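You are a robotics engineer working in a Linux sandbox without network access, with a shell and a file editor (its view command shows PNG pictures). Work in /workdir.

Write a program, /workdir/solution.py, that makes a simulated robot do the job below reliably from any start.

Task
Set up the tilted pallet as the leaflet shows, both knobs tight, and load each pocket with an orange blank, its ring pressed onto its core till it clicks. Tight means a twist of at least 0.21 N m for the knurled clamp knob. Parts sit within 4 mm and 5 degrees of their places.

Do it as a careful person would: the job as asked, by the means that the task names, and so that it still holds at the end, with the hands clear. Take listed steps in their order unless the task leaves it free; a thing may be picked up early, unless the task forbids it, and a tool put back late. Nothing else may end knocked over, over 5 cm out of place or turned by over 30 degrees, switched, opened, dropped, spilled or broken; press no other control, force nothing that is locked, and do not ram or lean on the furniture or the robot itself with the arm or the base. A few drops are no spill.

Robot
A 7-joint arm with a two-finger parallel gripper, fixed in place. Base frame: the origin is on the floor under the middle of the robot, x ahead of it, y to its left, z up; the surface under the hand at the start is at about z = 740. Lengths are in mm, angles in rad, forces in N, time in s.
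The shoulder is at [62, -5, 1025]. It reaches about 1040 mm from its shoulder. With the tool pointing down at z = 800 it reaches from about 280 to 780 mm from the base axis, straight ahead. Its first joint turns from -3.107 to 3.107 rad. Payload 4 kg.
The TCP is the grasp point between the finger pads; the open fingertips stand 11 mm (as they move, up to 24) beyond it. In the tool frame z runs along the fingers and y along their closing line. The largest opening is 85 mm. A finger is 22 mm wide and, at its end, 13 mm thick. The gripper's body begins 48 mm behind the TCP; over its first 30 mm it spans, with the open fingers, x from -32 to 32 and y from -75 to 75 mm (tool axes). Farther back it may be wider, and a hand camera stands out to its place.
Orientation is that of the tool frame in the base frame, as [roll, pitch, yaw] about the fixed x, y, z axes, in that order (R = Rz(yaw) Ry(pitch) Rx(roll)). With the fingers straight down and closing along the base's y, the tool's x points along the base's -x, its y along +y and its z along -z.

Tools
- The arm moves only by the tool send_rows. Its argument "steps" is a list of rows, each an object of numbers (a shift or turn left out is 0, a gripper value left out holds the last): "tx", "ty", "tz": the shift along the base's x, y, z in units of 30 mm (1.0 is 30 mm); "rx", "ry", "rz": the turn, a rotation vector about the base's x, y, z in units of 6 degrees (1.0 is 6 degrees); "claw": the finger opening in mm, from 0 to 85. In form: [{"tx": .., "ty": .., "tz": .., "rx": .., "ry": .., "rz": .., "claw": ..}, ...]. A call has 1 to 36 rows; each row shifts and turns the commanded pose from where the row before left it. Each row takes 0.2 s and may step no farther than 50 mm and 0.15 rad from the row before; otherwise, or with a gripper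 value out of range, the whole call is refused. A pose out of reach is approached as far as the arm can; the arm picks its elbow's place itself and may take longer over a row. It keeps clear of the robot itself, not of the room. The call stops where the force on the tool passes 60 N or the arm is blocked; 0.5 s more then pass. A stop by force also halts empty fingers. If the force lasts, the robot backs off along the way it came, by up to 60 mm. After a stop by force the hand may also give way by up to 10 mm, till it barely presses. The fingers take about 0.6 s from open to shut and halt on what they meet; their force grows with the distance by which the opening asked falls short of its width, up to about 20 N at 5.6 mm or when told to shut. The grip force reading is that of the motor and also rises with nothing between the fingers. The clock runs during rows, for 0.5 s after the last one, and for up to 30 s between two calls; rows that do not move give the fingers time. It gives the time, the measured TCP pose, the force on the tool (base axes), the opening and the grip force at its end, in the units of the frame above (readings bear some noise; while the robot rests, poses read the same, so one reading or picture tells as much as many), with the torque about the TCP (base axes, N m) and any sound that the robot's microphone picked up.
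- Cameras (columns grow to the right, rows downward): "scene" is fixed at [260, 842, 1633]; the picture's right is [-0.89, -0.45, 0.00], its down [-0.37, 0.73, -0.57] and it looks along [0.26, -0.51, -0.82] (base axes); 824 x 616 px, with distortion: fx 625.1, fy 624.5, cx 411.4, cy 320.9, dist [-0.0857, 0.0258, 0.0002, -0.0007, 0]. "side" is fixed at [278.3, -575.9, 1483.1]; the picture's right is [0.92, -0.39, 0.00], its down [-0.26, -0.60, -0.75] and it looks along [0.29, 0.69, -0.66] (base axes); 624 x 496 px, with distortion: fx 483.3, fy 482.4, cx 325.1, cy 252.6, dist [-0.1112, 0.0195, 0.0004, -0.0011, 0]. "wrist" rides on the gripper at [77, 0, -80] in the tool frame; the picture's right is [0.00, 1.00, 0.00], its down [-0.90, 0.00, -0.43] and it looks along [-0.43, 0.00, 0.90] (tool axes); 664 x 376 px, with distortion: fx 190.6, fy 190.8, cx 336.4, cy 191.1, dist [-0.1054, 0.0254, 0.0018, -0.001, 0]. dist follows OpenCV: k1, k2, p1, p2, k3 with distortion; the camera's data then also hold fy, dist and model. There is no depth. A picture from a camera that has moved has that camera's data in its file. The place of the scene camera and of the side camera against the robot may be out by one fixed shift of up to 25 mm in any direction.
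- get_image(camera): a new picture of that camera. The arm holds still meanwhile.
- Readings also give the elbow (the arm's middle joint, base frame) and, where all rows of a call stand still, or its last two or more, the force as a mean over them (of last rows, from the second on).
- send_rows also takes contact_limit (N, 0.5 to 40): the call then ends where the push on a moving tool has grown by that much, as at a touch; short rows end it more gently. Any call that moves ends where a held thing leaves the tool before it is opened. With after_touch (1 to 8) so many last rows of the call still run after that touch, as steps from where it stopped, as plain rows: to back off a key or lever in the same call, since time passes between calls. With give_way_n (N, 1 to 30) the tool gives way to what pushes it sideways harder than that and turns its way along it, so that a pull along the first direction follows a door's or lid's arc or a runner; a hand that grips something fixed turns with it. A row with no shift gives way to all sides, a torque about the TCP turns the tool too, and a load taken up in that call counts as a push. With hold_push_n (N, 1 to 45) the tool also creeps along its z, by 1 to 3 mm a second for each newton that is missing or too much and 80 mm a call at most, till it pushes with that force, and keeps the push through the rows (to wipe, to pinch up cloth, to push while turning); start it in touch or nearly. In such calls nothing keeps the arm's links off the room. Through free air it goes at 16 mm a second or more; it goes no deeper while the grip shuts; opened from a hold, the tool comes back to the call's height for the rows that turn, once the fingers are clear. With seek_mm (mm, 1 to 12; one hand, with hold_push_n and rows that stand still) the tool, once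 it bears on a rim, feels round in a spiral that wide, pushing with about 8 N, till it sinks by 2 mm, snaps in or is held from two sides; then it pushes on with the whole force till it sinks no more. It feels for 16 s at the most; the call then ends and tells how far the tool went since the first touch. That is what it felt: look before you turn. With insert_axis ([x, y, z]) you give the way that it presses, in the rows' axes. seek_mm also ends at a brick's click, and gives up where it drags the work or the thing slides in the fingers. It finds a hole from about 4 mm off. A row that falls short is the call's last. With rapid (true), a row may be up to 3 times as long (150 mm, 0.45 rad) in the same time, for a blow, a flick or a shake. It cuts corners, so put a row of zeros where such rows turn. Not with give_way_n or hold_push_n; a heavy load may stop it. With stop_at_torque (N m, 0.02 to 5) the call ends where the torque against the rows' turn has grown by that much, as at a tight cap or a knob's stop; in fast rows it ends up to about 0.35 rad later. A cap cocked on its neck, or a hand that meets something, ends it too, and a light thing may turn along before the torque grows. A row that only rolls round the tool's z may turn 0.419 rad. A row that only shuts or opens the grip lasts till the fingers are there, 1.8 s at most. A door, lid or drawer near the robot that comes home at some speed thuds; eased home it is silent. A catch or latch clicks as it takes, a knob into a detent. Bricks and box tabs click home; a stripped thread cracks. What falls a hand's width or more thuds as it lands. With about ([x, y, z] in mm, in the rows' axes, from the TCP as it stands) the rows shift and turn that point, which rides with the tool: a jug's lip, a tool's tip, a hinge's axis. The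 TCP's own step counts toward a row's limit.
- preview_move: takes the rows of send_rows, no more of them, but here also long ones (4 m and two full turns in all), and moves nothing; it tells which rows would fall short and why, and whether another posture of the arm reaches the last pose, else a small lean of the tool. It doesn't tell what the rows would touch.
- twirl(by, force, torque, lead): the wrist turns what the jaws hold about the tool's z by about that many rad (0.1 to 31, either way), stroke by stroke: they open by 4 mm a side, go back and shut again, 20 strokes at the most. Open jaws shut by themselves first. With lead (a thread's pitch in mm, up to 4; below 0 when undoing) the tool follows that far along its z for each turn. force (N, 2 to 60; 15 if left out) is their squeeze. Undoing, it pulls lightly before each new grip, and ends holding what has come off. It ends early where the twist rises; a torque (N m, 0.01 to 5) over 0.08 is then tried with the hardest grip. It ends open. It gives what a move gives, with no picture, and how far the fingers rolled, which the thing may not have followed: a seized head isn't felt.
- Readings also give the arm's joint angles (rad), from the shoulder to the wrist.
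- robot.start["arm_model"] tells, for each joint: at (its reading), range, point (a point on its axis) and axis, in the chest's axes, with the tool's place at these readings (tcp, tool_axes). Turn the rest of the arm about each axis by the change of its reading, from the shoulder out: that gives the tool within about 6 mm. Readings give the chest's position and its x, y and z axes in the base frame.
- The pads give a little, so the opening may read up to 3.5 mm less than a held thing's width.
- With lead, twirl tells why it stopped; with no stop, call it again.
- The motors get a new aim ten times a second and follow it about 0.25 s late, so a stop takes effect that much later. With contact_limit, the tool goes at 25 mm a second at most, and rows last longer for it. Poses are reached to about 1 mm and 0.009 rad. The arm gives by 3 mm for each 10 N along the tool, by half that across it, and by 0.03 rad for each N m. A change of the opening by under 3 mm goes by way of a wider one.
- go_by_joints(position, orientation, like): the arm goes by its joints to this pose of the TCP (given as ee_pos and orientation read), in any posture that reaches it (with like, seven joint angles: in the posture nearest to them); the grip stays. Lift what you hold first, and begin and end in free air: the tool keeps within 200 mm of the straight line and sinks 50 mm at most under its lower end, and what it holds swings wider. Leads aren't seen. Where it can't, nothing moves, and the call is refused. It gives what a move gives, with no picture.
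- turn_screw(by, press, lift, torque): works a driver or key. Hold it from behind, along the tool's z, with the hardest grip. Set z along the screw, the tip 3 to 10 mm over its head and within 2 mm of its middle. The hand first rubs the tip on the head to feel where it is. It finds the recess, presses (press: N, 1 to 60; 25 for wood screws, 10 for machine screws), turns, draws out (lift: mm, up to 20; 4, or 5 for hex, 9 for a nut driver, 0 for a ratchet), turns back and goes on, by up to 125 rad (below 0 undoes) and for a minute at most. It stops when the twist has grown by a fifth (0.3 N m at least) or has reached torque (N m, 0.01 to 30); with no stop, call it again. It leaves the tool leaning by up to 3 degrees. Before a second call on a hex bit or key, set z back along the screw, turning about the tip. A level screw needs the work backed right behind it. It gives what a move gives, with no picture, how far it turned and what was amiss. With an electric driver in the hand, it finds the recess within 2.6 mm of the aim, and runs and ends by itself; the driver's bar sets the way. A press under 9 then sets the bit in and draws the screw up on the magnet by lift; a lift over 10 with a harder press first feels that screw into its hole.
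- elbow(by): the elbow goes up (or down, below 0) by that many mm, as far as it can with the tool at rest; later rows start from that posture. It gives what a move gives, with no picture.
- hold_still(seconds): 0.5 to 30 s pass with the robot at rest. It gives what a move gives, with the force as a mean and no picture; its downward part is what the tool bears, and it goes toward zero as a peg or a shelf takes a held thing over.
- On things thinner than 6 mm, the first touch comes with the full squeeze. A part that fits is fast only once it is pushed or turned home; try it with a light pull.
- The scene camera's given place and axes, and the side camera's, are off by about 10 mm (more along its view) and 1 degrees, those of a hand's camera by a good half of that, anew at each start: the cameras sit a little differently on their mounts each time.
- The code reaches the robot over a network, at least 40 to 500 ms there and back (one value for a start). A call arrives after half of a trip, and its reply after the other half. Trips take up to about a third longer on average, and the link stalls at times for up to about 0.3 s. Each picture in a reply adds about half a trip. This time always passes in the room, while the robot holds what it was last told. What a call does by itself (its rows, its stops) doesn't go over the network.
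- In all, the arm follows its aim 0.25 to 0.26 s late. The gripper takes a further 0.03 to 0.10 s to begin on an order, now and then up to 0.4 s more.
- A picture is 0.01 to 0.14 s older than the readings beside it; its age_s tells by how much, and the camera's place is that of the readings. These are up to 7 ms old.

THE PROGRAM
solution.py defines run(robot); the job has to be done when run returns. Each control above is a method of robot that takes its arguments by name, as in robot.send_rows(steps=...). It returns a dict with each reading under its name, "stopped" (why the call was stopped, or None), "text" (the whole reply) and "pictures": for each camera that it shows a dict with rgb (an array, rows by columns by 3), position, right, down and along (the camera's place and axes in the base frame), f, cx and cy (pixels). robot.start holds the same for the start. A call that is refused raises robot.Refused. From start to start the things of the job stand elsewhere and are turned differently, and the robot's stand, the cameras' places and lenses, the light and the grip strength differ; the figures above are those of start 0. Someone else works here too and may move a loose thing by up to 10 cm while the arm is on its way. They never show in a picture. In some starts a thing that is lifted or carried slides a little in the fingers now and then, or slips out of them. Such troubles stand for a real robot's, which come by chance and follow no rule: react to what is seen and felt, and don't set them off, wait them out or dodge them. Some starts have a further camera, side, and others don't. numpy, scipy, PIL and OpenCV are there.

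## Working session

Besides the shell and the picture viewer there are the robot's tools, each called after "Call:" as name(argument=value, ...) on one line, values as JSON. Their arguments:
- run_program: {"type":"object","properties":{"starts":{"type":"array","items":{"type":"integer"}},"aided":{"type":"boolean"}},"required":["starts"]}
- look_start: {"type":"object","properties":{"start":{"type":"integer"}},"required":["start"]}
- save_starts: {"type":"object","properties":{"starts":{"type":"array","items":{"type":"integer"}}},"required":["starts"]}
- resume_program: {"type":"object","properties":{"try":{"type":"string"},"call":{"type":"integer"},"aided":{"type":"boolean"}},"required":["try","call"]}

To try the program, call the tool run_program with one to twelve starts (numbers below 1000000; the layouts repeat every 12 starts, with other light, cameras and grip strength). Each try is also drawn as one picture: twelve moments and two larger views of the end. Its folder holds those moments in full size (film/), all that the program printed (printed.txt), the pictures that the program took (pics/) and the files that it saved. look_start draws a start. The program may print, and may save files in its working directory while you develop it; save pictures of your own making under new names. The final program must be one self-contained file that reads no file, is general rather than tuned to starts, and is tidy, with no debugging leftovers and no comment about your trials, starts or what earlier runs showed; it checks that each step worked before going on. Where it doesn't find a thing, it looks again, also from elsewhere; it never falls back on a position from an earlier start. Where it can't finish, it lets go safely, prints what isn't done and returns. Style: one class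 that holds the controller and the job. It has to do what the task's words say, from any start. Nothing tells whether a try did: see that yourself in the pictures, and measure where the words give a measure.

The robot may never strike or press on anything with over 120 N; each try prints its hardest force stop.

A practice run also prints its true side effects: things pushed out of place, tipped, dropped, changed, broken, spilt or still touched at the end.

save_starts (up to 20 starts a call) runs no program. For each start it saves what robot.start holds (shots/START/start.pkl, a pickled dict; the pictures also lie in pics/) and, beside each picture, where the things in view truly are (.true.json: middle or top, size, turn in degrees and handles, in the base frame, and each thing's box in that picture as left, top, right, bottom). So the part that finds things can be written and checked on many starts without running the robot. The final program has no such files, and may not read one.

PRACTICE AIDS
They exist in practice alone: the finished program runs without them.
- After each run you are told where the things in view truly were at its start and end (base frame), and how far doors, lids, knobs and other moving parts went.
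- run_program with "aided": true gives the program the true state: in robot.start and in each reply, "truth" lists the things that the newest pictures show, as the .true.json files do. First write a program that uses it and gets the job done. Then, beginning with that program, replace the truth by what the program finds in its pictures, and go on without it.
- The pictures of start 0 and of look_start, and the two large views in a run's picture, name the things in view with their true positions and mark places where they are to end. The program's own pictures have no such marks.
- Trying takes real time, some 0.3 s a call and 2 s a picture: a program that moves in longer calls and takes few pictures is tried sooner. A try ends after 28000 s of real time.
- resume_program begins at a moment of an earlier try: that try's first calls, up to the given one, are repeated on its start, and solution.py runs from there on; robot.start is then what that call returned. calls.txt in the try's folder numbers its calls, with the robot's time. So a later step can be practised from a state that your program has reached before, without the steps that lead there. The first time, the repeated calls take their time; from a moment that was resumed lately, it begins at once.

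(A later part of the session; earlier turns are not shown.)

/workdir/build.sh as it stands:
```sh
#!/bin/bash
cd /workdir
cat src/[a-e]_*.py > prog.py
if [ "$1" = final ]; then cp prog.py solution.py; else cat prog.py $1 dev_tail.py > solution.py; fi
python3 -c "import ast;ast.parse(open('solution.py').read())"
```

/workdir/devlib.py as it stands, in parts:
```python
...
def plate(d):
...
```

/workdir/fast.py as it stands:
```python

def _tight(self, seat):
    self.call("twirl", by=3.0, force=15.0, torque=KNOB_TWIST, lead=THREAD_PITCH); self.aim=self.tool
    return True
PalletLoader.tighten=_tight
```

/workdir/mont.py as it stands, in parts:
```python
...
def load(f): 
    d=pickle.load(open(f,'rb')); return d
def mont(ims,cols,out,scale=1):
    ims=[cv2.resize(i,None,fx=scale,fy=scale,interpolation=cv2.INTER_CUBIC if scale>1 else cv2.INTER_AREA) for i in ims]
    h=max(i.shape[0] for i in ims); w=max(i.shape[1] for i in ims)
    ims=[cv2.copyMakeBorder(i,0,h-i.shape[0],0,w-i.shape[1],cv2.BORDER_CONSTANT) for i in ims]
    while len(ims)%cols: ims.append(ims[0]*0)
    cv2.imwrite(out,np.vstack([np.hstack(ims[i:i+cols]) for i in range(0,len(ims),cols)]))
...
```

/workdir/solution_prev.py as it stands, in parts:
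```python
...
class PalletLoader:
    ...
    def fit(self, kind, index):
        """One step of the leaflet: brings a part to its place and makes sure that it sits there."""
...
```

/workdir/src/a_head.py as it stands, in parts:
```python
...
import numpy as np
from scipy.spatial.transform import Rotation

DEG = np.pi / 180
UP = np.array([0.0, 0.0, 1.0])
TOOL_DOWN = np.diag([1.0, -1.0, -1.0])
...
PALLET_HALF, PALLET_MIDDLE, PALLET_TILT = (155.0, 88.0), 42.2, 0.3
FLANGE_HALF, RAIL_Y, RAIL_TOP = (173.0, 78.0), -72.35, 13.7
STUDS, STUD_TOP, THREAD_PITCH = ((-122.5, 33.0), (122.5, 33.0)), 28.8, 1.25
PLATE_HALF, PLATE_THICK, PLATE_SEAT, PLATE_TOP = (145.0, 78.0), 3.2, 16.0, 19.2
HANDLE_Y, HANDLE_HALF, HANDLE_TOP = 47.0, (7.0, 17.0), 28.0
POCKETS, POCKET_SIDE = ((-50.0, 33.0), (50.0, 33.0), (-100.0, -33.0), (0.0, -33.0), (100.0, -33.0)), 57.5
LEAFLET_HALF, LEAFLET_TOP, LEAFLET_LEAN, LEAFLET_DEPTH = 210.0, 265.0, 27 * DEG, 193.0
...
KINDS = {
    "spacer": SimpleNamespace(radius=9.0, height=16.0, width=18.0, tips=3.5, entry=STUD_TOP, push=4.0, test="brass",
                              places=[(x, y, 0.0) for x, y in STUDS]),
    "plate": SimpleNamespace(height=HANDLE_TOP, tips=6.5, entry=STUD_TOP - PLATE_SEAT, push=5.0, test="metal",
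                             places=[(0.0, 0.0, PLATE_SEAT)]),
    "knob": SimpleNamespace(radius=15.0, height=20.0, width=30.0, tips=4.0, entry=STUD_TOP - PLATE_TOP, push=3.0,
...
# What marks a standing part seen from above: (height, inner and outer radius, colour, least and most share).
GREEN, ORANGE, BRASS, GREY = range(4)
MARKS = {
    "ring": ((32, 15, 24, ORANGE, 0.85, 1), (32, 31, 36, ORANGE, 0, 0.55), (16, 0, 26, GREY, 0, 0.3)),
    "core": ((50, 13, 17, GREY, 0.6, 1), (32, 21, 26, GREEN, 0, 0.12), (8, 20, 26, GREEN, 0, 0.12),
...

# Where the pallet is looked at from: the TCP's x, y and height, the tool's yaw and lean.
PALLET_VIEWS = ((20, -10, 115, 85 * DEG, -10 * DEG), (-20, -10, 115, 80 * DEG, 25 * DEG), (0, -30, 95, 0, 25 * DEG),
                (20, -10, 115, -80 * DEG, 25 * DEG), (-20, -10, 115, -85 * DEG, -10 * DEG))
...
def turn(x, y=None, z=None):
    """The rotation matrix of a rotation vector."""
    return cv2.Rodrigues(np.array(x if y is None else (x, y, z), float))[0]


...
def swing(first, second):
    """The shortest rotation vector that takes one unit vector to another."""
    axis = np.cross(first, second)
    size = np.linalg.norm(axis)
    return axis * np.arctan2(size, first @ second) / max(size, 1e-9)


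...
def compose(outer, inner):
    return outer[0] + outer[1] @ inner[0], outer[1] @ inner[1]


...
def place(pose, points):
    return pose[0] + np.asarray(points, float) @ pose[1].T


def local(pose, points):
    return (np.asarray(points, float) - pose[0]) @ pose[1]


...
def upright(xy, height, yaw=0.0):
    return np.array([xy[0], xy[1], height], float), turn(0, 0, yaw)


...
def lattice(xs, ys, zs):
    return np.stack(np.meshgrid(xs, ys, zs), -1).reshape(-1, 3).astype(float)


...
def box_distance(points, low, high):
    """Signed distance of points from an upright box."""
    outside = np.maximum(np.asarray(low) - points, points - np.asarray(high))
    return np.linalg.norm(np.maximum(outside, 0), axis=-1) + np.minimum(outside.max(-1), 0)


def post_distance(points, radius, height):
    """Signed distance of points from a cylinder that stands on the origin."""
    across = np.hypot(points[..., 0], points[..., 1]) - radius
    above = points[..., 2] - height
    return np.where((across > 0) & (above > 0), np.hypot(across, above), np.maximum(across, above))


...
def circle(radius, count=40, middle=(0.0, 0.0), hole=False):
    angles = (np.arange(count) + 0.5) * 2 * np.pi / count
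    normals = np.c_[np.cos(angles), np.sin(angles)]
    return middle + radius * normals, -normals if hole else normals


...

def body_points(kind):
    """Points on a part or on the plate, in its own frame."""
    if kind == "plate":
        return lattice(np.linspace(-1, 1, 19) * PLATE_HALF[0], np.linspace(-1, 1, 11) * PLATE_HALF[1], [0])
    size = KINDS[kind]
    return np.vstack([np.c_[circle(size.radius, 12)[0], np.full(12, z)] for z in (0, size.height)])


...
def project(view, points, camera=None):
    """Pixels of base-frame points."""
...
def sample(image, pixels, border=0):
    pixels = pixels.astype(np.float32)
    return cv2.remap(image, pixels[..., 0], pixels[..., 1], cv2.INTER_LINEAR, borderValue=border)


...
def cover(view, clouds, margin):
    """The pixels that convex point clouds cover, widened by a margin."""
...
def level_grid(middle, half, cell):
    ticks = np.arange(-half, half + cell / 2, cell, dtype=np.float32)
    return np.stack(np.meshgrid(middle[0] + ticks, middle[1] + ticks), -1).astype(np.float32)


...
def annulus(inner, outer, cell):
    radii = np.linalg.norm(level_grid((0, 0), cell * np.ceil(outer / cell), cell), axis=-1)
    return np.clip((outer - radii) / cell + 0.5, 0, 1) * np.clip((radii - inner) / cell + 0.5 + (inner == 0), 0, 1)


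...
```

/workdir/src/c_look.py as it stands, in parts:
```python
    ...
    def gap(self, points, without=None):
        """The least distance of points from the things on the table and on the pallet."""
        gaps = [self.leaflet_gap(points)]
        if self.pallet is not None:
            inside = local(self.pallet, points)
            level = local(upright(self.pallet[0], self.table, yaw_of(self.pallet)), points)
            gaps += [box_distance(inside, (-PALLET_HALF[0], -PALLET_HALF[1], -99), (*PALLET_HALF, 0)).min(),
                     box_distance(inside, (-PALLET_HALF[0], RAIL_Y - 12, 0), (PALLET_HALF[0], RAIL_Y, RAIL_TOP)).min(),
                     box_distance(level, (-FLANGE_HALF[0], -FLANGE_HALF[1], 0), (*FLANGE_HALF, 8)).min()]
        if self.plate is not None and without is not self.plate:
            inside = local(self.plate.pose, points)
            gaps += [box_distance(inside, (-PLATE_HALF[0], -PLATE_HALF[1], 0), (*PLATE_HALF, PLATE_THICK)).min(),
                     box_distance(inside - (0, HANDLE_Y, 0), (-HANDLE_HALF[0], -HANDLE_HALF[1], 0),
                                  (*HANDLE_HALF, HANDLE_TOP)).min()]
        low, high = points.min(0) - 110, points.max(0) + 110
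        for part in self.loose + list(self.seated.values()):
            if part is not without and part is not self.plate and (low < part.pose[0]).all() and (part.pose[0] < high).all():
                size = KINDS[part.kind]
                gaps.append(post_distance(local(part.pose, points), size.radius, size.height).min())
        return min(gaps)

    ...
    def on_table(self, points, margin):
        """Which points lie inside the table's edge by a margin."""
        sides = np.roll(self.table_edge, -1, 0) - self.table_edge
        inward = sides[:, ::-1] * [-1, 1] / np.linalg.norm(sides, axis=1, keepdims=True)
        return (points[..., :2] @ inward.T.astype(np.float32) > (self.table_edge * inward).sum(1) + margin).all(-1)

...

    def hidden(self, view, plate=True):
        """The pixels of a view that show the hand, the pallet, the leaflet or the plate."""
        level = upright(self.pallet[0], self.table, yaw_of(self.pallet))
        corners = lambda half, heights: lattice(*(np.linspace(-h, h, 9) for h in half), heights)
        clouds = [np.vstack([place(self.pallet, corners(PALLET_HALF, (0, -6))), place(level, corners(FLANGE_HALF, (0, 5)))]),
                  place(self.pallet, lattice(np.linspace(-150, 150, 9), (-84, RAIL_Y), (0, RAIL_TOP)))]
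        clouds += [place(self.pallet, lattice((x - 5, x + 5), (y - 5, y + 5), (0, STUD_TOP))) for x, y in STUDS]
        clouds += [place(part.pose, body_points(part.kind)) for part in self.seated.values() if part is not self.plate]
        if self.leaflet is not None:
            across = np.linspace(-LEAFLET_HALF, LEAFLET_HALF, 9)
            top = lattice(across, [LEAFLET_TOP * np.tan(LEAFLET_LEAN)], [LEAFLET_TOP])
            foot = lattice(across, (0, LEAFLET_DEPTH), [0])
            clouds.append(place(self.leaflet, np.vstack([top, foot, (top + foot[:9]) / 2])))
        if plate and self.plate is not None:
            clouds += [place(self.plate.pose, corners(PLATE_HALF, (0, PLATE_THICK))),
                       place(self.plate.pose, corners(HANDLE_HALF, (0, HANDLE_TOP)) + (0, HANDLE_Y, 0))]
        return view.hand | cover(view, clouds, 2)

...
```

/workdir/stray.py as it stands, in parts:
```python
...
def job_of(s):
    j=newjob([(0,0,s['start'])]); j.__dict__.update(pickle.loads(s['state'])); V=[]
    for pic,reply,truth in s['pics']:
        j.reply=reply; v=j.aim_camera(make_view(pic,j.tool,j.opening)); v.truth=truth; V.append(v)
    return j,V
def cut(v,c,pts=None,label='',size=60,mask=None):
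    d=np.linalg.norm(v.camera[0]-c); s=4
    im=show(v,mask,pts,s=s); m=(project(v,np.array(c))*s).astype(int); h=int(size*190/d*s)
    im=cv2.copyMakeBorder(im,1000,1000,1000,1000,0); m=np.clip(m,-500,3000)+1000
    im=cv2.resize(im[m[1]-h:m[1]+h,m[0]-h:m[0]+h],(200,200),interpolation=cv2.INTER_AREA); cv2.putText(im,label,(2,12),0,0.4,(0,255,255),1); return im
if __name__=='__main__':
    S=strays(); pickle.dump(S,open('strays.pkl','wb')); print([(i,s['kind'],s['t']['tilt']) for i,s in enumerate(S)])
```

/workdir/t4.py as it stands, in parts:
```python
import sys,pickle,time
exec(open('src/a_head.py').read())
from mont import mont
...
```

View /workdir/v/m.png

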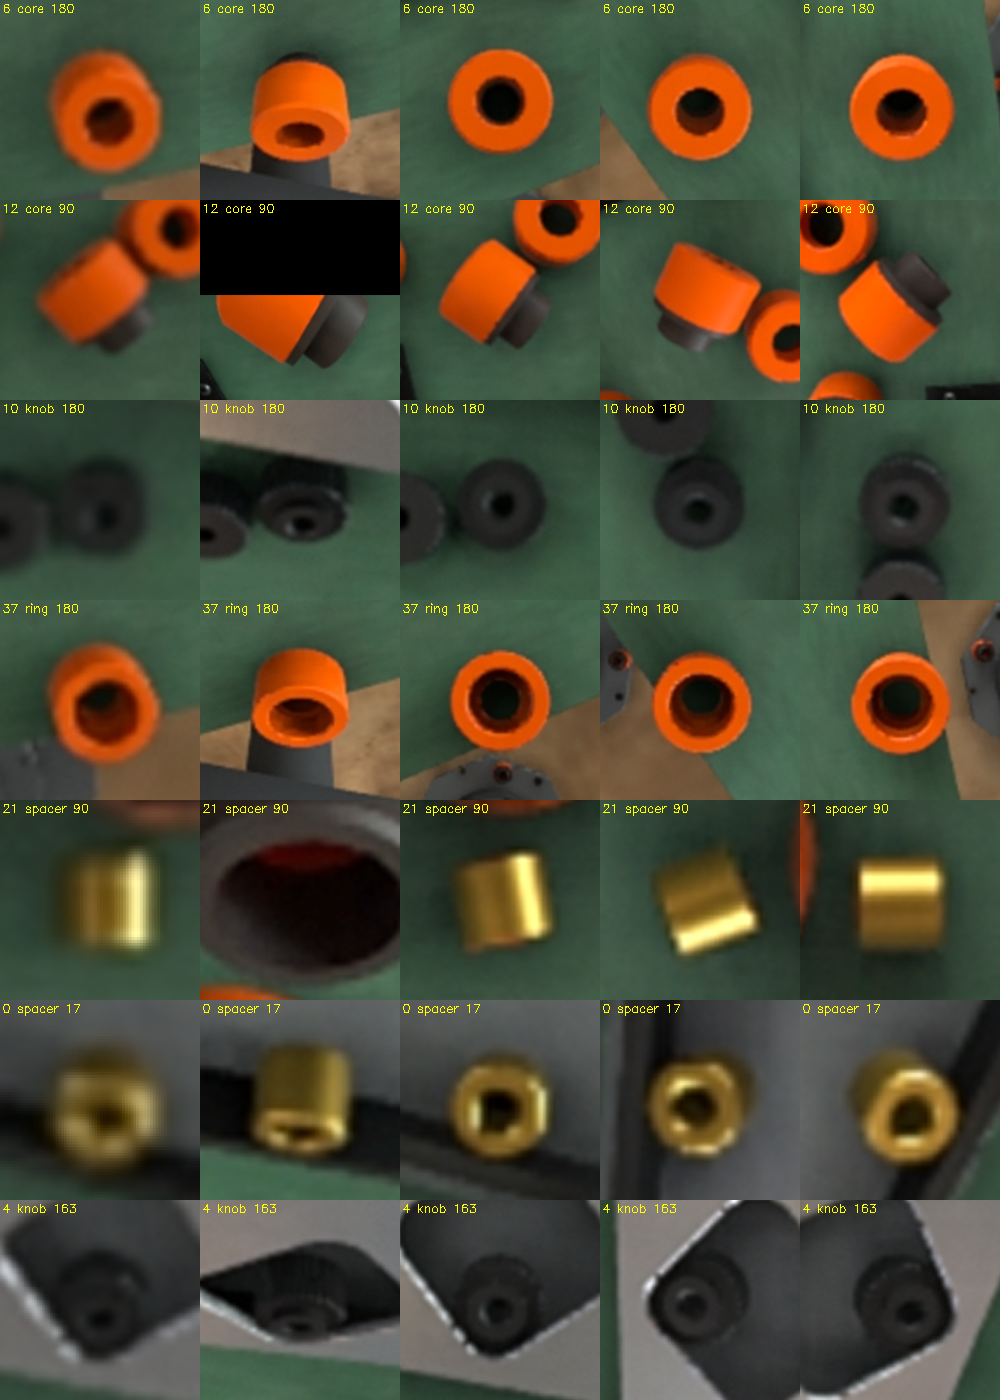

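```bash
cd /workdir && python3 - <<'E'
p='src/a_head.py'; s=open(p).read()
s=s.replace("from scipy.spatial","from scipy.optimize import minimize\nfrom scipy.spatial")
s=s.replace('''
# Where the pallet is looked at from''','''# The round parts as stacked cylinders from the foot up: (radius, bottom, top, colour).
SOLIDS = {
    "spacer": ((9.0, 0, 16, BRASS),),
    "knob": ((9.0, 0, 4, GREY), (15.0, 4, 20, GREY)),
    "core": ((27.5, 0, 32, ORANGE), (26.0, 32, 37, GREY), (18.0, 37, 52, GREY)),
    "ring": ((27.5, 0, 32, ORANGE),),
}

# Where the pallet is looked at from''')
s=s.replace('''    above = points[..., 2] - height
''','''    above = np.abs(points[..., 2] - height / 2) - height / 2
''')
s=s.replace('''    size = KINDS[kind]
    return np.vstack([np.c_[circle(size.radius, 12)[0], np.full(12, z)] for z in (0, size.height)])
''','''    return np.vstack([rims(radius, low, high) for radius, low, high, _ in SOLIDS[kind]])
''')
s=s.replace('''def body_points(kind):''','''def rims(radius, *heights, count=16):
    return np.vstack([np.c_[circle(radius, count)[0], np.full(count, height)] for height in heights])


def body_points(kind):''')
s+='''

def likeness(view, hidden):
    """From -1 to 1, how much each pixel looks like a part of each colour; grey ones are dark. 0 where hidden."""
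    weights = 2 * view.classes - 1
    weights[..., GREY] = view.classes[..., GREY] * (1 + np.clip((DARK - view.image.mean(-1)) / 25, -1, 1)) - 1
    weights[..., GREEN] = 0
    return weights * ~hidden[..., None]


def fit_solid(kind, views, weights, middle):
    """Poses in which a round part, lying anyhow near a point, covers its own colours in the views: (score, pose)."""
    size, half = KINDS[kind], 44
    cell, shots = size.radius / 16, []
    for view, weight in zip(views, weights):
        ray = middle - view.camera[0]
        axes = turn(swing(UP, ray / np.linalg.norm(ray)))
        crop = sample(weight, project(view, middle + level_grid((0, 0), half, 1.0) * cell @ axes[:, :2].T))
        shots.append(((view.camera[0], axes), np.linalg.norm(ray) / cell, crop))
    pieces = [((low + high) / 2, rims(radius - cell / 2, low + cell / 2, high - cell / 2), colour)
              for radius, low, high, colour in SOLIDS[kind]]

    def pose_of(values, axes):
        axes = axes @ turn(values[3], values[4], 0)
        return middle + values[:3] * size.radius - axes[:, 2] * size.height / 2, axes

    def misfit(values, axes):
        pose, total = pose_of(values, axes), 0.0
        for camera, zoom, crop in shots:
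            colours = np.zeros(crop.shape[:2], np.uint8)
            height = local(pose, camera[0])[2]
            for _, points, colour in sorted(pieces, key=lambda piece: -abs(piece[0] - height)):
                seen = local(camera, place(pose, points))
                corners = np.round((seen[:, :2] / seen[:, 2:] * zoom + half) * 16).astype(np.int32)
                cv2.fillConvexPoly(colours, cv2.convexHull(corners), colour, shift=4)
            total -= np.take_along_axis(crop, colours[..., None], 2).sum()
        return total / (len(shots) * np.pi * 16 ** 2)

    def descend(values, axes, step, tries):
        simplex = values + step * np.vstack([np.zeros(5), np.eye(5)])
        best = minimize(misfit, values, (axes,), "Nelder-Mead", options={"initial_simplex": simplex, "maxfev": tries})
        return best.fun, best.x, axes

    ways = [turn(0, 0, yaw * DEG) @ turn(tilt * DEG, 0, 0)
            for tilt, step in ((0, 360), (50, 90), (90, 45), (130, 90), (180, 360)) for yaw in range(0, 360, step)]
    fits = sorted((descend(np.zeros(5), axes, 0.3, 110) for axes in ways), key=lambda fit: fit[0])
    fits = [descend(values, axes, 0.1, 140) for _, values, axes in fits[:4]]
    fits += [descend(np.r_[values[:3], 0, 0], pose_of(values, axes)[1] @ TOOL_DOWN, 0.15, 180) for _, values, axes in fits[:2]]
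    return [(-cost, pose_of(values, axes)) for cost, values, axes in fits]


def wide_end_up(views, pose):
    """Whether a ring's pose has the wide end of its bore at the top: there the bore's shade reaches farther out."""
    shade = 0.0
    for view in views:
        eye = local(pose, view.camera[0])
        top = eye[2] > 0
        inner, outer = (sample(view.image[..., 0], project(view, place(pose, rims(radius, top * KINDS["ring"].height)))[None])
                        for radius in (15.5, 23.0))
        shade += (np.mean(inner / (outer + 1)) - 0.85) * -eye[2] * abs(eye[2]) / (eye @ eye)
    return shade > 0
'''
s=s.replace("GREEN, ORANGE, BRASS, GREY = range(4)\n","GREEN, ORANGE, BRASS, GREY = range(4)\nDARK = 80.0\n")
open(p,'w').write(s)

p='src/c_look.py'; s=open(p).read()
s=s.replace('''            gaps += [box_distance(inside, (-PLATE_HALF[0], -PLATE_HALF[1], 0), (*PLATE_HALF, PLATE_THICK)).min(),
''','''            sheet = box_distance(inside, (-PLATE_HALF[0], -PLATE_HALF[1], -PLATE_SEAT), (*PLATE_HALF, PLATE_THICK))
            pocket = POCKET_SIDE / 2 - np.abs(inside[:, None, :2] - POCKETS).sum(-1).min(-1) / np.sqrt(2)
            gaps += [np.maximum(sheet, pocket).min(),
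''')
s=s.replace('''(*FLANGE_HALF, 8)).min()]
''','''(*FLANGE_HALF, 8)).min(),
                     post_distance(np.c_[abs(inside[:, 0]), inside[:, 1:]] - (*STUDS[1], 0), 4.0, STUD_TOP).min()]
''')
s+='''
    def stray_likeness(self, view, kind):
        """How much each pixel looks like a part, leaving out the things that are known to look so."""
        clouds = [place(part.pose, body_points(part.kind))
                  for part in self.loose + list(self.seated.values()) if part is not self.plate]
        face = place(self.plate.pose, body_points("plate") + PLATE_THICK * UP) if kind == "knob" else None
        clouds += [place(self.plate.pose, lattice((-8, 8), HANDLE_Y + np.array([-18, 18]), (0, HANDLE_TOP)))] if self.plate else []
        hidden = view.hand | cover(view, clouds + self.leaflet_clouds(), 2)
        if kind == "knob":
            hidden |= self.hidden(view) & ~cover(view, [face], 0)
        return likeness(view, hidden)

    def stray_spots(self, view, kind):
        """The points on the table or the pallet where a view shows a part's colour that nothing known explains."""
        radius, _, _, colour = max(SOLIDS[kind])
        grid = level_grid(view.camera[0], 600, 3.0)
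        points = np.concatenate([grid, np.full(grid.shape[:2] + (1,), self.table + 0.8 * radius)], -1)
        inside = local(self.pallet, points)
        rest = 0.8 * radius + PLATE_TOP * (("plate", 0) in self.seated)
        points[..., 2] += (rest - inside[..., 2]) / self.pallet[1][2, 2] * (abs(inside[..., :2]) < PALLET_HALF).all(-1)
        weight = sample(self.stray_likeness(view, kind), project(view, points))[..., colour] * self.on_table(grid, 0)
        stencil = annulus(0, 0.8 * radius, 3.0).astype(np.float32)
        score = cv2.GaussianBlur(cv2.filter2D(weight, -1, stencil / stencil.sum()), (0, 0), 1.0)
        peaks = (score > 0.25) & (score == cv2.dilate(score, np.ones((int(radius),) * 2)))
        return points[peaks][np.argsort(-score[peaks])]

    def fit_stray(self, kind, views, near):
        """The part that the views show near a point, however it lies, or None. Rings and cores are told apart."""
        weights = [self.stray_likeness(view, kind) for view in views]
        radius, _, _, colour = max(SOLIDS[kind])
        ticks = np.linspace(-40, 40, 28)
        points = near + lattice(ticks, ticks, ticks)
        points = points[points[:, 2] > self.table + 0.4 * radius]
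        score = 0.0
        for view, weight in zip(views, weights):
            blur = 0.6 * radius * view.focal[0] / np.linalg.norm(near - view.camera[0])
            score = score + sample(cv2.GaussianBlur(weight, (0, 0), blur), project(view, points)[None])[0, :, colour]
        best = (0.3, None)
        for name in ("core", "ring") if colour == ORANGE else (kind,):
            for score_of_fit, pose in fit_solid(name, views, weights, points[score.argmax()]):
                body = place(pose, body_points(name))
                afloat = abs(min(self.gap(body), body[:, 2].min() - self.table))
                if name == "ring" and wide_end_up(views, pose) or name == "spacer" and pose[1][2, 2] < 0:
                    pose = compose(pose, (KINDS[name].height * UP, TOOL_DOWN))
                part = SimpleNamespace(kind=name, pose=pose, merit=0.0)
                best = max(best, (score_of_fit - 0.025 * afloat, part), key=lambda choice: choice[0])
        self.dbg = best[0]
        return best[1]
'''
s=s.replace('''        if self.leaflet is not None:
            across = np.linspace(-LEAFLET_HALF, LEAFLET_HALF, 9)
            top = lattice(across, [LEAFLET_TOP * np.tan(LEAFLET_LEAN)], [LEAFLET_TOP])
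            foot = lattice(across, (0, LEAFLET_DEPTH), [0])
            clouds.append(place(self.leaflet, np.vstack([top, foot, (top + foot[:9]) / 2])))
''','''        clouds += self.leaflet_clouds()
''')
s=s.replace('''    def hidden(self, view, plate=True):''','''    def leaflet_clouds(self):
        if self.leaflet is None:
            return []
        across = np.linspace(-LEAFLET_HALF, LEAFLET_HALF, 9)
        top = lattice(across, [LEAFLET_TOP * np.tan(LEAFLET_LEAN)], [LEAFLET_TOP])
        foot = lattice(across, (0, LEAFLET_DEPTH), [0])
        return [place(self.leaflet, np.vstack([top, foot, (top + foot[:9]) / 2]))]

    def hidden(self, view, plate=True):''')
open(p,'w').write(s)
E
./build.sh fast.py; cat > t25.py <<'E'
from stray import *
from multiprocessing import Pool
S=pickle.load(open(sys.argv[1],'rb'))
def one(i):
    s=S[i]; j,V=job_of(s); c=np.array(s['t']['centre']); k=s['kind']
    for o in S[:i]:
        if o['run']==s['run']: j.loose.append(SimpleNamespace(kind=o['kind'],pose=upright(o['t']['centre'],o['t']['centre'][2]-KINDS[o['kind']].height/2)))
    t=time.time(); sp=j.stray_spots(V[0],k); d=np.linalg.norm(sp-c,axis=1) if len(sp) else np.array([999.])
    near=sp[d.argmin()] if d.min()<50 else c+[8,-8,5]
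    t1=time.time(); p=j.fit_stray(k,V[1:],near); t2=time.time()
    txt='%d %s true %d spots %d rank %d d %.0f | %.1fs %.1fs '%(i,k,s['t']['tilt'],len(sp),d.argmin(),d.min(),t1-t,t2-t1)
    if not p: return txt+'NONE',None
    e=place(p.pose,(0,0,KINDS[p.kind].height/2))-c; tl=np.arccos(p.pose[1][2,2])/DEG
    bad=np.linalg.norm(e)>2.5 or abs(tl-s['t']['tilt'])>7 or p.kind!=k
    return txt+'%s tilt %.0f err %s sc %.2f %s'%(p.kind,tl,e.round(1),j.dbg,'BAD'*int(bad)),[cut(v,c,place(p.pose,body_points(p.kind)),f'{i}',KINDS[k].radius*2.2) for v in V] if bad else None
if __name__=='__main__':
    R=Pool(8).map(one,[int(a) for a in sys.argv[2:]] or range(len(S)))
    for t,_ in R: print(t)
    ims=[im for _,x in R if x for im in x]
    if ims: mont(ims[:40],5,'v/m.png')
E
nproc; OMP_NUM_THREADS=1 python3 t25.py strays.pkl
```

```text
2
0 spacer true 17 spots 1 rank 0 d 4 | 0.4s 14.8s spacer tilt 20 err [-0.9 -0.3  0.1] sc 1.29 
1 spacer true 17 spots 1 rank 0 d 4 | 0.4s 13.1s spacer tilt 21 err [-1.  -1.   0.4] sc 1.28 
2 spacer true 17 spots 1 rank 0 d 4 | 0.4s 16.2s spacer tilt 17 err [-1.3 -0.1  0.1] sc 1.25 
3 spacer true 17 spots 1 rank 0 d 5 | 0.5s 11.9s spacer tilt 17 err [-1.7  0.   0.3] sc 1.12 
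4 knob true 163 spots 6 rank 0 d 29 | 0.4s 19.6s knob tilt 39 err [17.2  5.7 12. ] sc 1.07 BAD
5 knob true 17 spots 5 rank 0 d 2 | 0.3s 15.1s knob tilt 38 err [-2.5 -1.2 -0.8] sc 1.10 BAD
6 core true 180 spots 1 rank 0 d 11 | 0.4s 31.3s core tilt 179 err [-0.9 -0.2 -0.3] sc 0.95 
7 core true 180 spots 1 rank 0 d 13 | 0.3s 27.4s core tilt 179 err [-0.3 -0.4 -0.3] sc 0.94 
8 core true 66 spots 1 rank 0 d 19 | 0.5s 31.3s core tilt 67 err [0.5 0.3 0.3] sc 1.07 
9 core true 40 spots 0 rank 0 d 999 | 0.3s 27.3s core tilt 42 err [-0.1 -0.3  0.2] sc 0.59 
10 knob true 180 spots 10 rank 8 d 4 | 0.4s 19.1s knob tilt 113 err [-2.  -2.  -3.1] sc 0.41 BAD
11 knob true 180 spots 8 rank 7 d 2 | 0.3s 14.5s knob tilt 96 err [-0.  -1.8 -2.8] sc 0.40 BAD
12 core true 90 spots 1 rank 0 d 9 | 0.5s 35.1s core tilt 93 err [ 0.3  0.1 -0.4] sc 0.81 
13 core true 23 spots 0 rank 0 d 999 | 0.5s 27.5s core tilt 23 err [-0.3 -0.2 -0.1] sc 1.32 
14 core true 90 spots 1 rank 0 d 9 | 0.5s 34.8s core tilt 92 err [-0.6 -0.3 -0.1] sc 0.96 
15 core true 90 spots 1 rank 0 d 14 | 0.4s 26.2s core tilt 97 err [-0.7 -2.2 -0.3] sc 0.39 
16 core true 0 spots 0 rank 0 d 999 | 0.4s 26.5s NONE
17 knob true 17 spots 8 rank 0 d 3 | 0.4s 13.8s knob tilt 33 err [-0.3 -3.2  1.8] sc 1.17 BAD
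18 knob true 180 spots 6 rank 4 d 2 | 0.4s 13.9s NONE
19 core true 90 spots 1 rank 0 d 14 | 0.4s 26.4s core tilt 94 err [ 0.4 -0.9 -0.2] sc 1.09 
20 core true 69 spots 1 rank 0 d 22 | 0.3s 28.3s core tilt 72 err [-0.2  0.   0.5] sc 0.98 
21 spacer true 90 spots 1 rank 0 d 2 | 0.3s 10.1s spacer tilt 81 err [ 1.  -0.1  0.8] sc 0.85 BAD
22 spacer true 80 spots 1 rank 0 d 3 | 0.4s 10.6s spacer tilt 76 err [-0.6 -0.2 -0.3] sc 1.27 
23 knob true 128 spots 7 rank 0 d 27 | 0.4s 14.3s knob tilt 146 err [19.7 21.8 22.1] sc 1.24 BAD
24 knob true 180 spots 8 rank 4 d 2 | 0.3s 13.9s knob tilt 178 err [-0.1  0.2 -6. ] sc 0.35 BAD
25 core true 180 spots 1 rank 0 d 11 | 0.4s 25.6s core tilt 176 err [-1.9 -0.3 -1.9] sc 0.85 BAD
26 core true 180 spots 1 rank 0 d 11 | 0.5s 27.8s core tilt 179 err [-1.   0.3 -1.8] sc 0.89 
27 core true 90 spots 1 rank 0 d 12 | 0.4s 20.8s core tilt 94 err [ 0.2  1.6 -1.1] sc 0.48 
28 core true 90 spots 1 rank 0 d 10 | 0.4s 26.3s core tilt 96 err [-1.9 -0.2 -1.8] sc 0.65 BAD
29 knob true 77 spots 4 rank 0 d 35 | 0.2s 12.5s knob tilt 31 err [32.  -1.3 20.4] sc 1.25 BAD
30 knob true 163 spots 5 rank 0 d 29 | 0.4s 12.9s knob tilt 152 err [12.8 11.1  7.2] sc 1.04 BAD
31 core true 90 spots 1 rank 0 d 8 | 0.4s 26.5s core tilt 97 err [ 1.5  0.9 -0.1] sc 0.91 BAD
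32 core true 90 spots 1 rank 0 d 9 | 0.4s 25.4s core tilt 92 err [ 0.4  0.7 -0.8] sc 0.84 
33 core true 90 spots 1 rank 0 d 10 | 0.3s 19.0s core tilt 94 err [1.  1.3 0.1] sc 0.96 
34 core true 22 spots 0 rank 0 d 999 | 0.4s 25.2s core tilt 24 err [1.1 0.2 0.3] sc 0.55 
35 knob true 78 spots 7 rank 0 d 32 | 0.3s 11.4s knob tilt 141 err [18.9 18.3 26.2] sc 1.07 BAD
36 knob true 163 spots 5 rank 0 d 29 | 0.4s 13.2s knob tilt 34 err [ 1.4  4.3 -0.3] sc 0.88 BAD
37 ring true 180 spots 1 rank 0 d 6 | 0.4s 22.7s ring tilt 177 err [-0.2  0.3  1.2] sc 0.88 
```

```bash
cd /workdir && cat > t26.py <<'E'
from stray import *
S=pickle.load(open('strays.pkl','rb')); ims=[]
for i in [int(a) for a in sys.argv[1:]]:
    s=S[i]; j,V=job_of(s); c=np.array(s['t']['centre']); k=s['kind']
    for v in (V[0],V[2],V[3]):
        ims.append(cut(v,c,None,f'{i}',45))
        p=project(v,c+[9,0,10]).astype(int); print(i,v.image[p[1],p[0]].round(),end=' ')
        w=j.stray_likeness(v,k)[...,max(SOLIDS[k])[3]]; v2=SimpleNamespace(**v.__dict__); v2.image=np.repeat((w[...,None]+1)*127,3,2)
        ims.append(cut(v2,c,None,'',45))
    print()
mont(ims,6,'v/m.png')
E
python3 t26.py 10 18 24 5 29 35
```

```text
10 [31. 31. 30.] 10 [38. 38. 37.] 10 [42. 43. 42.] 
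18 [33. 34. 32.] 18 [37. 35. 35.] 18 [41. 40. 40.] 
24 [32. 32. 30.] 24 [33. 34. 32.] 24 [40. 40. 40.] 
5 [39. 40. 39.] 5 [35. 37. 35.] 5 [40. 39. 39.] 
29 [34. 34. 34.] 29 [35. 36. 35.] 29 [37. 36. 36.] 
35 [39. 40. 40.] 35 [27. 29. 29.] 35 [37. 38. 37.] 
```

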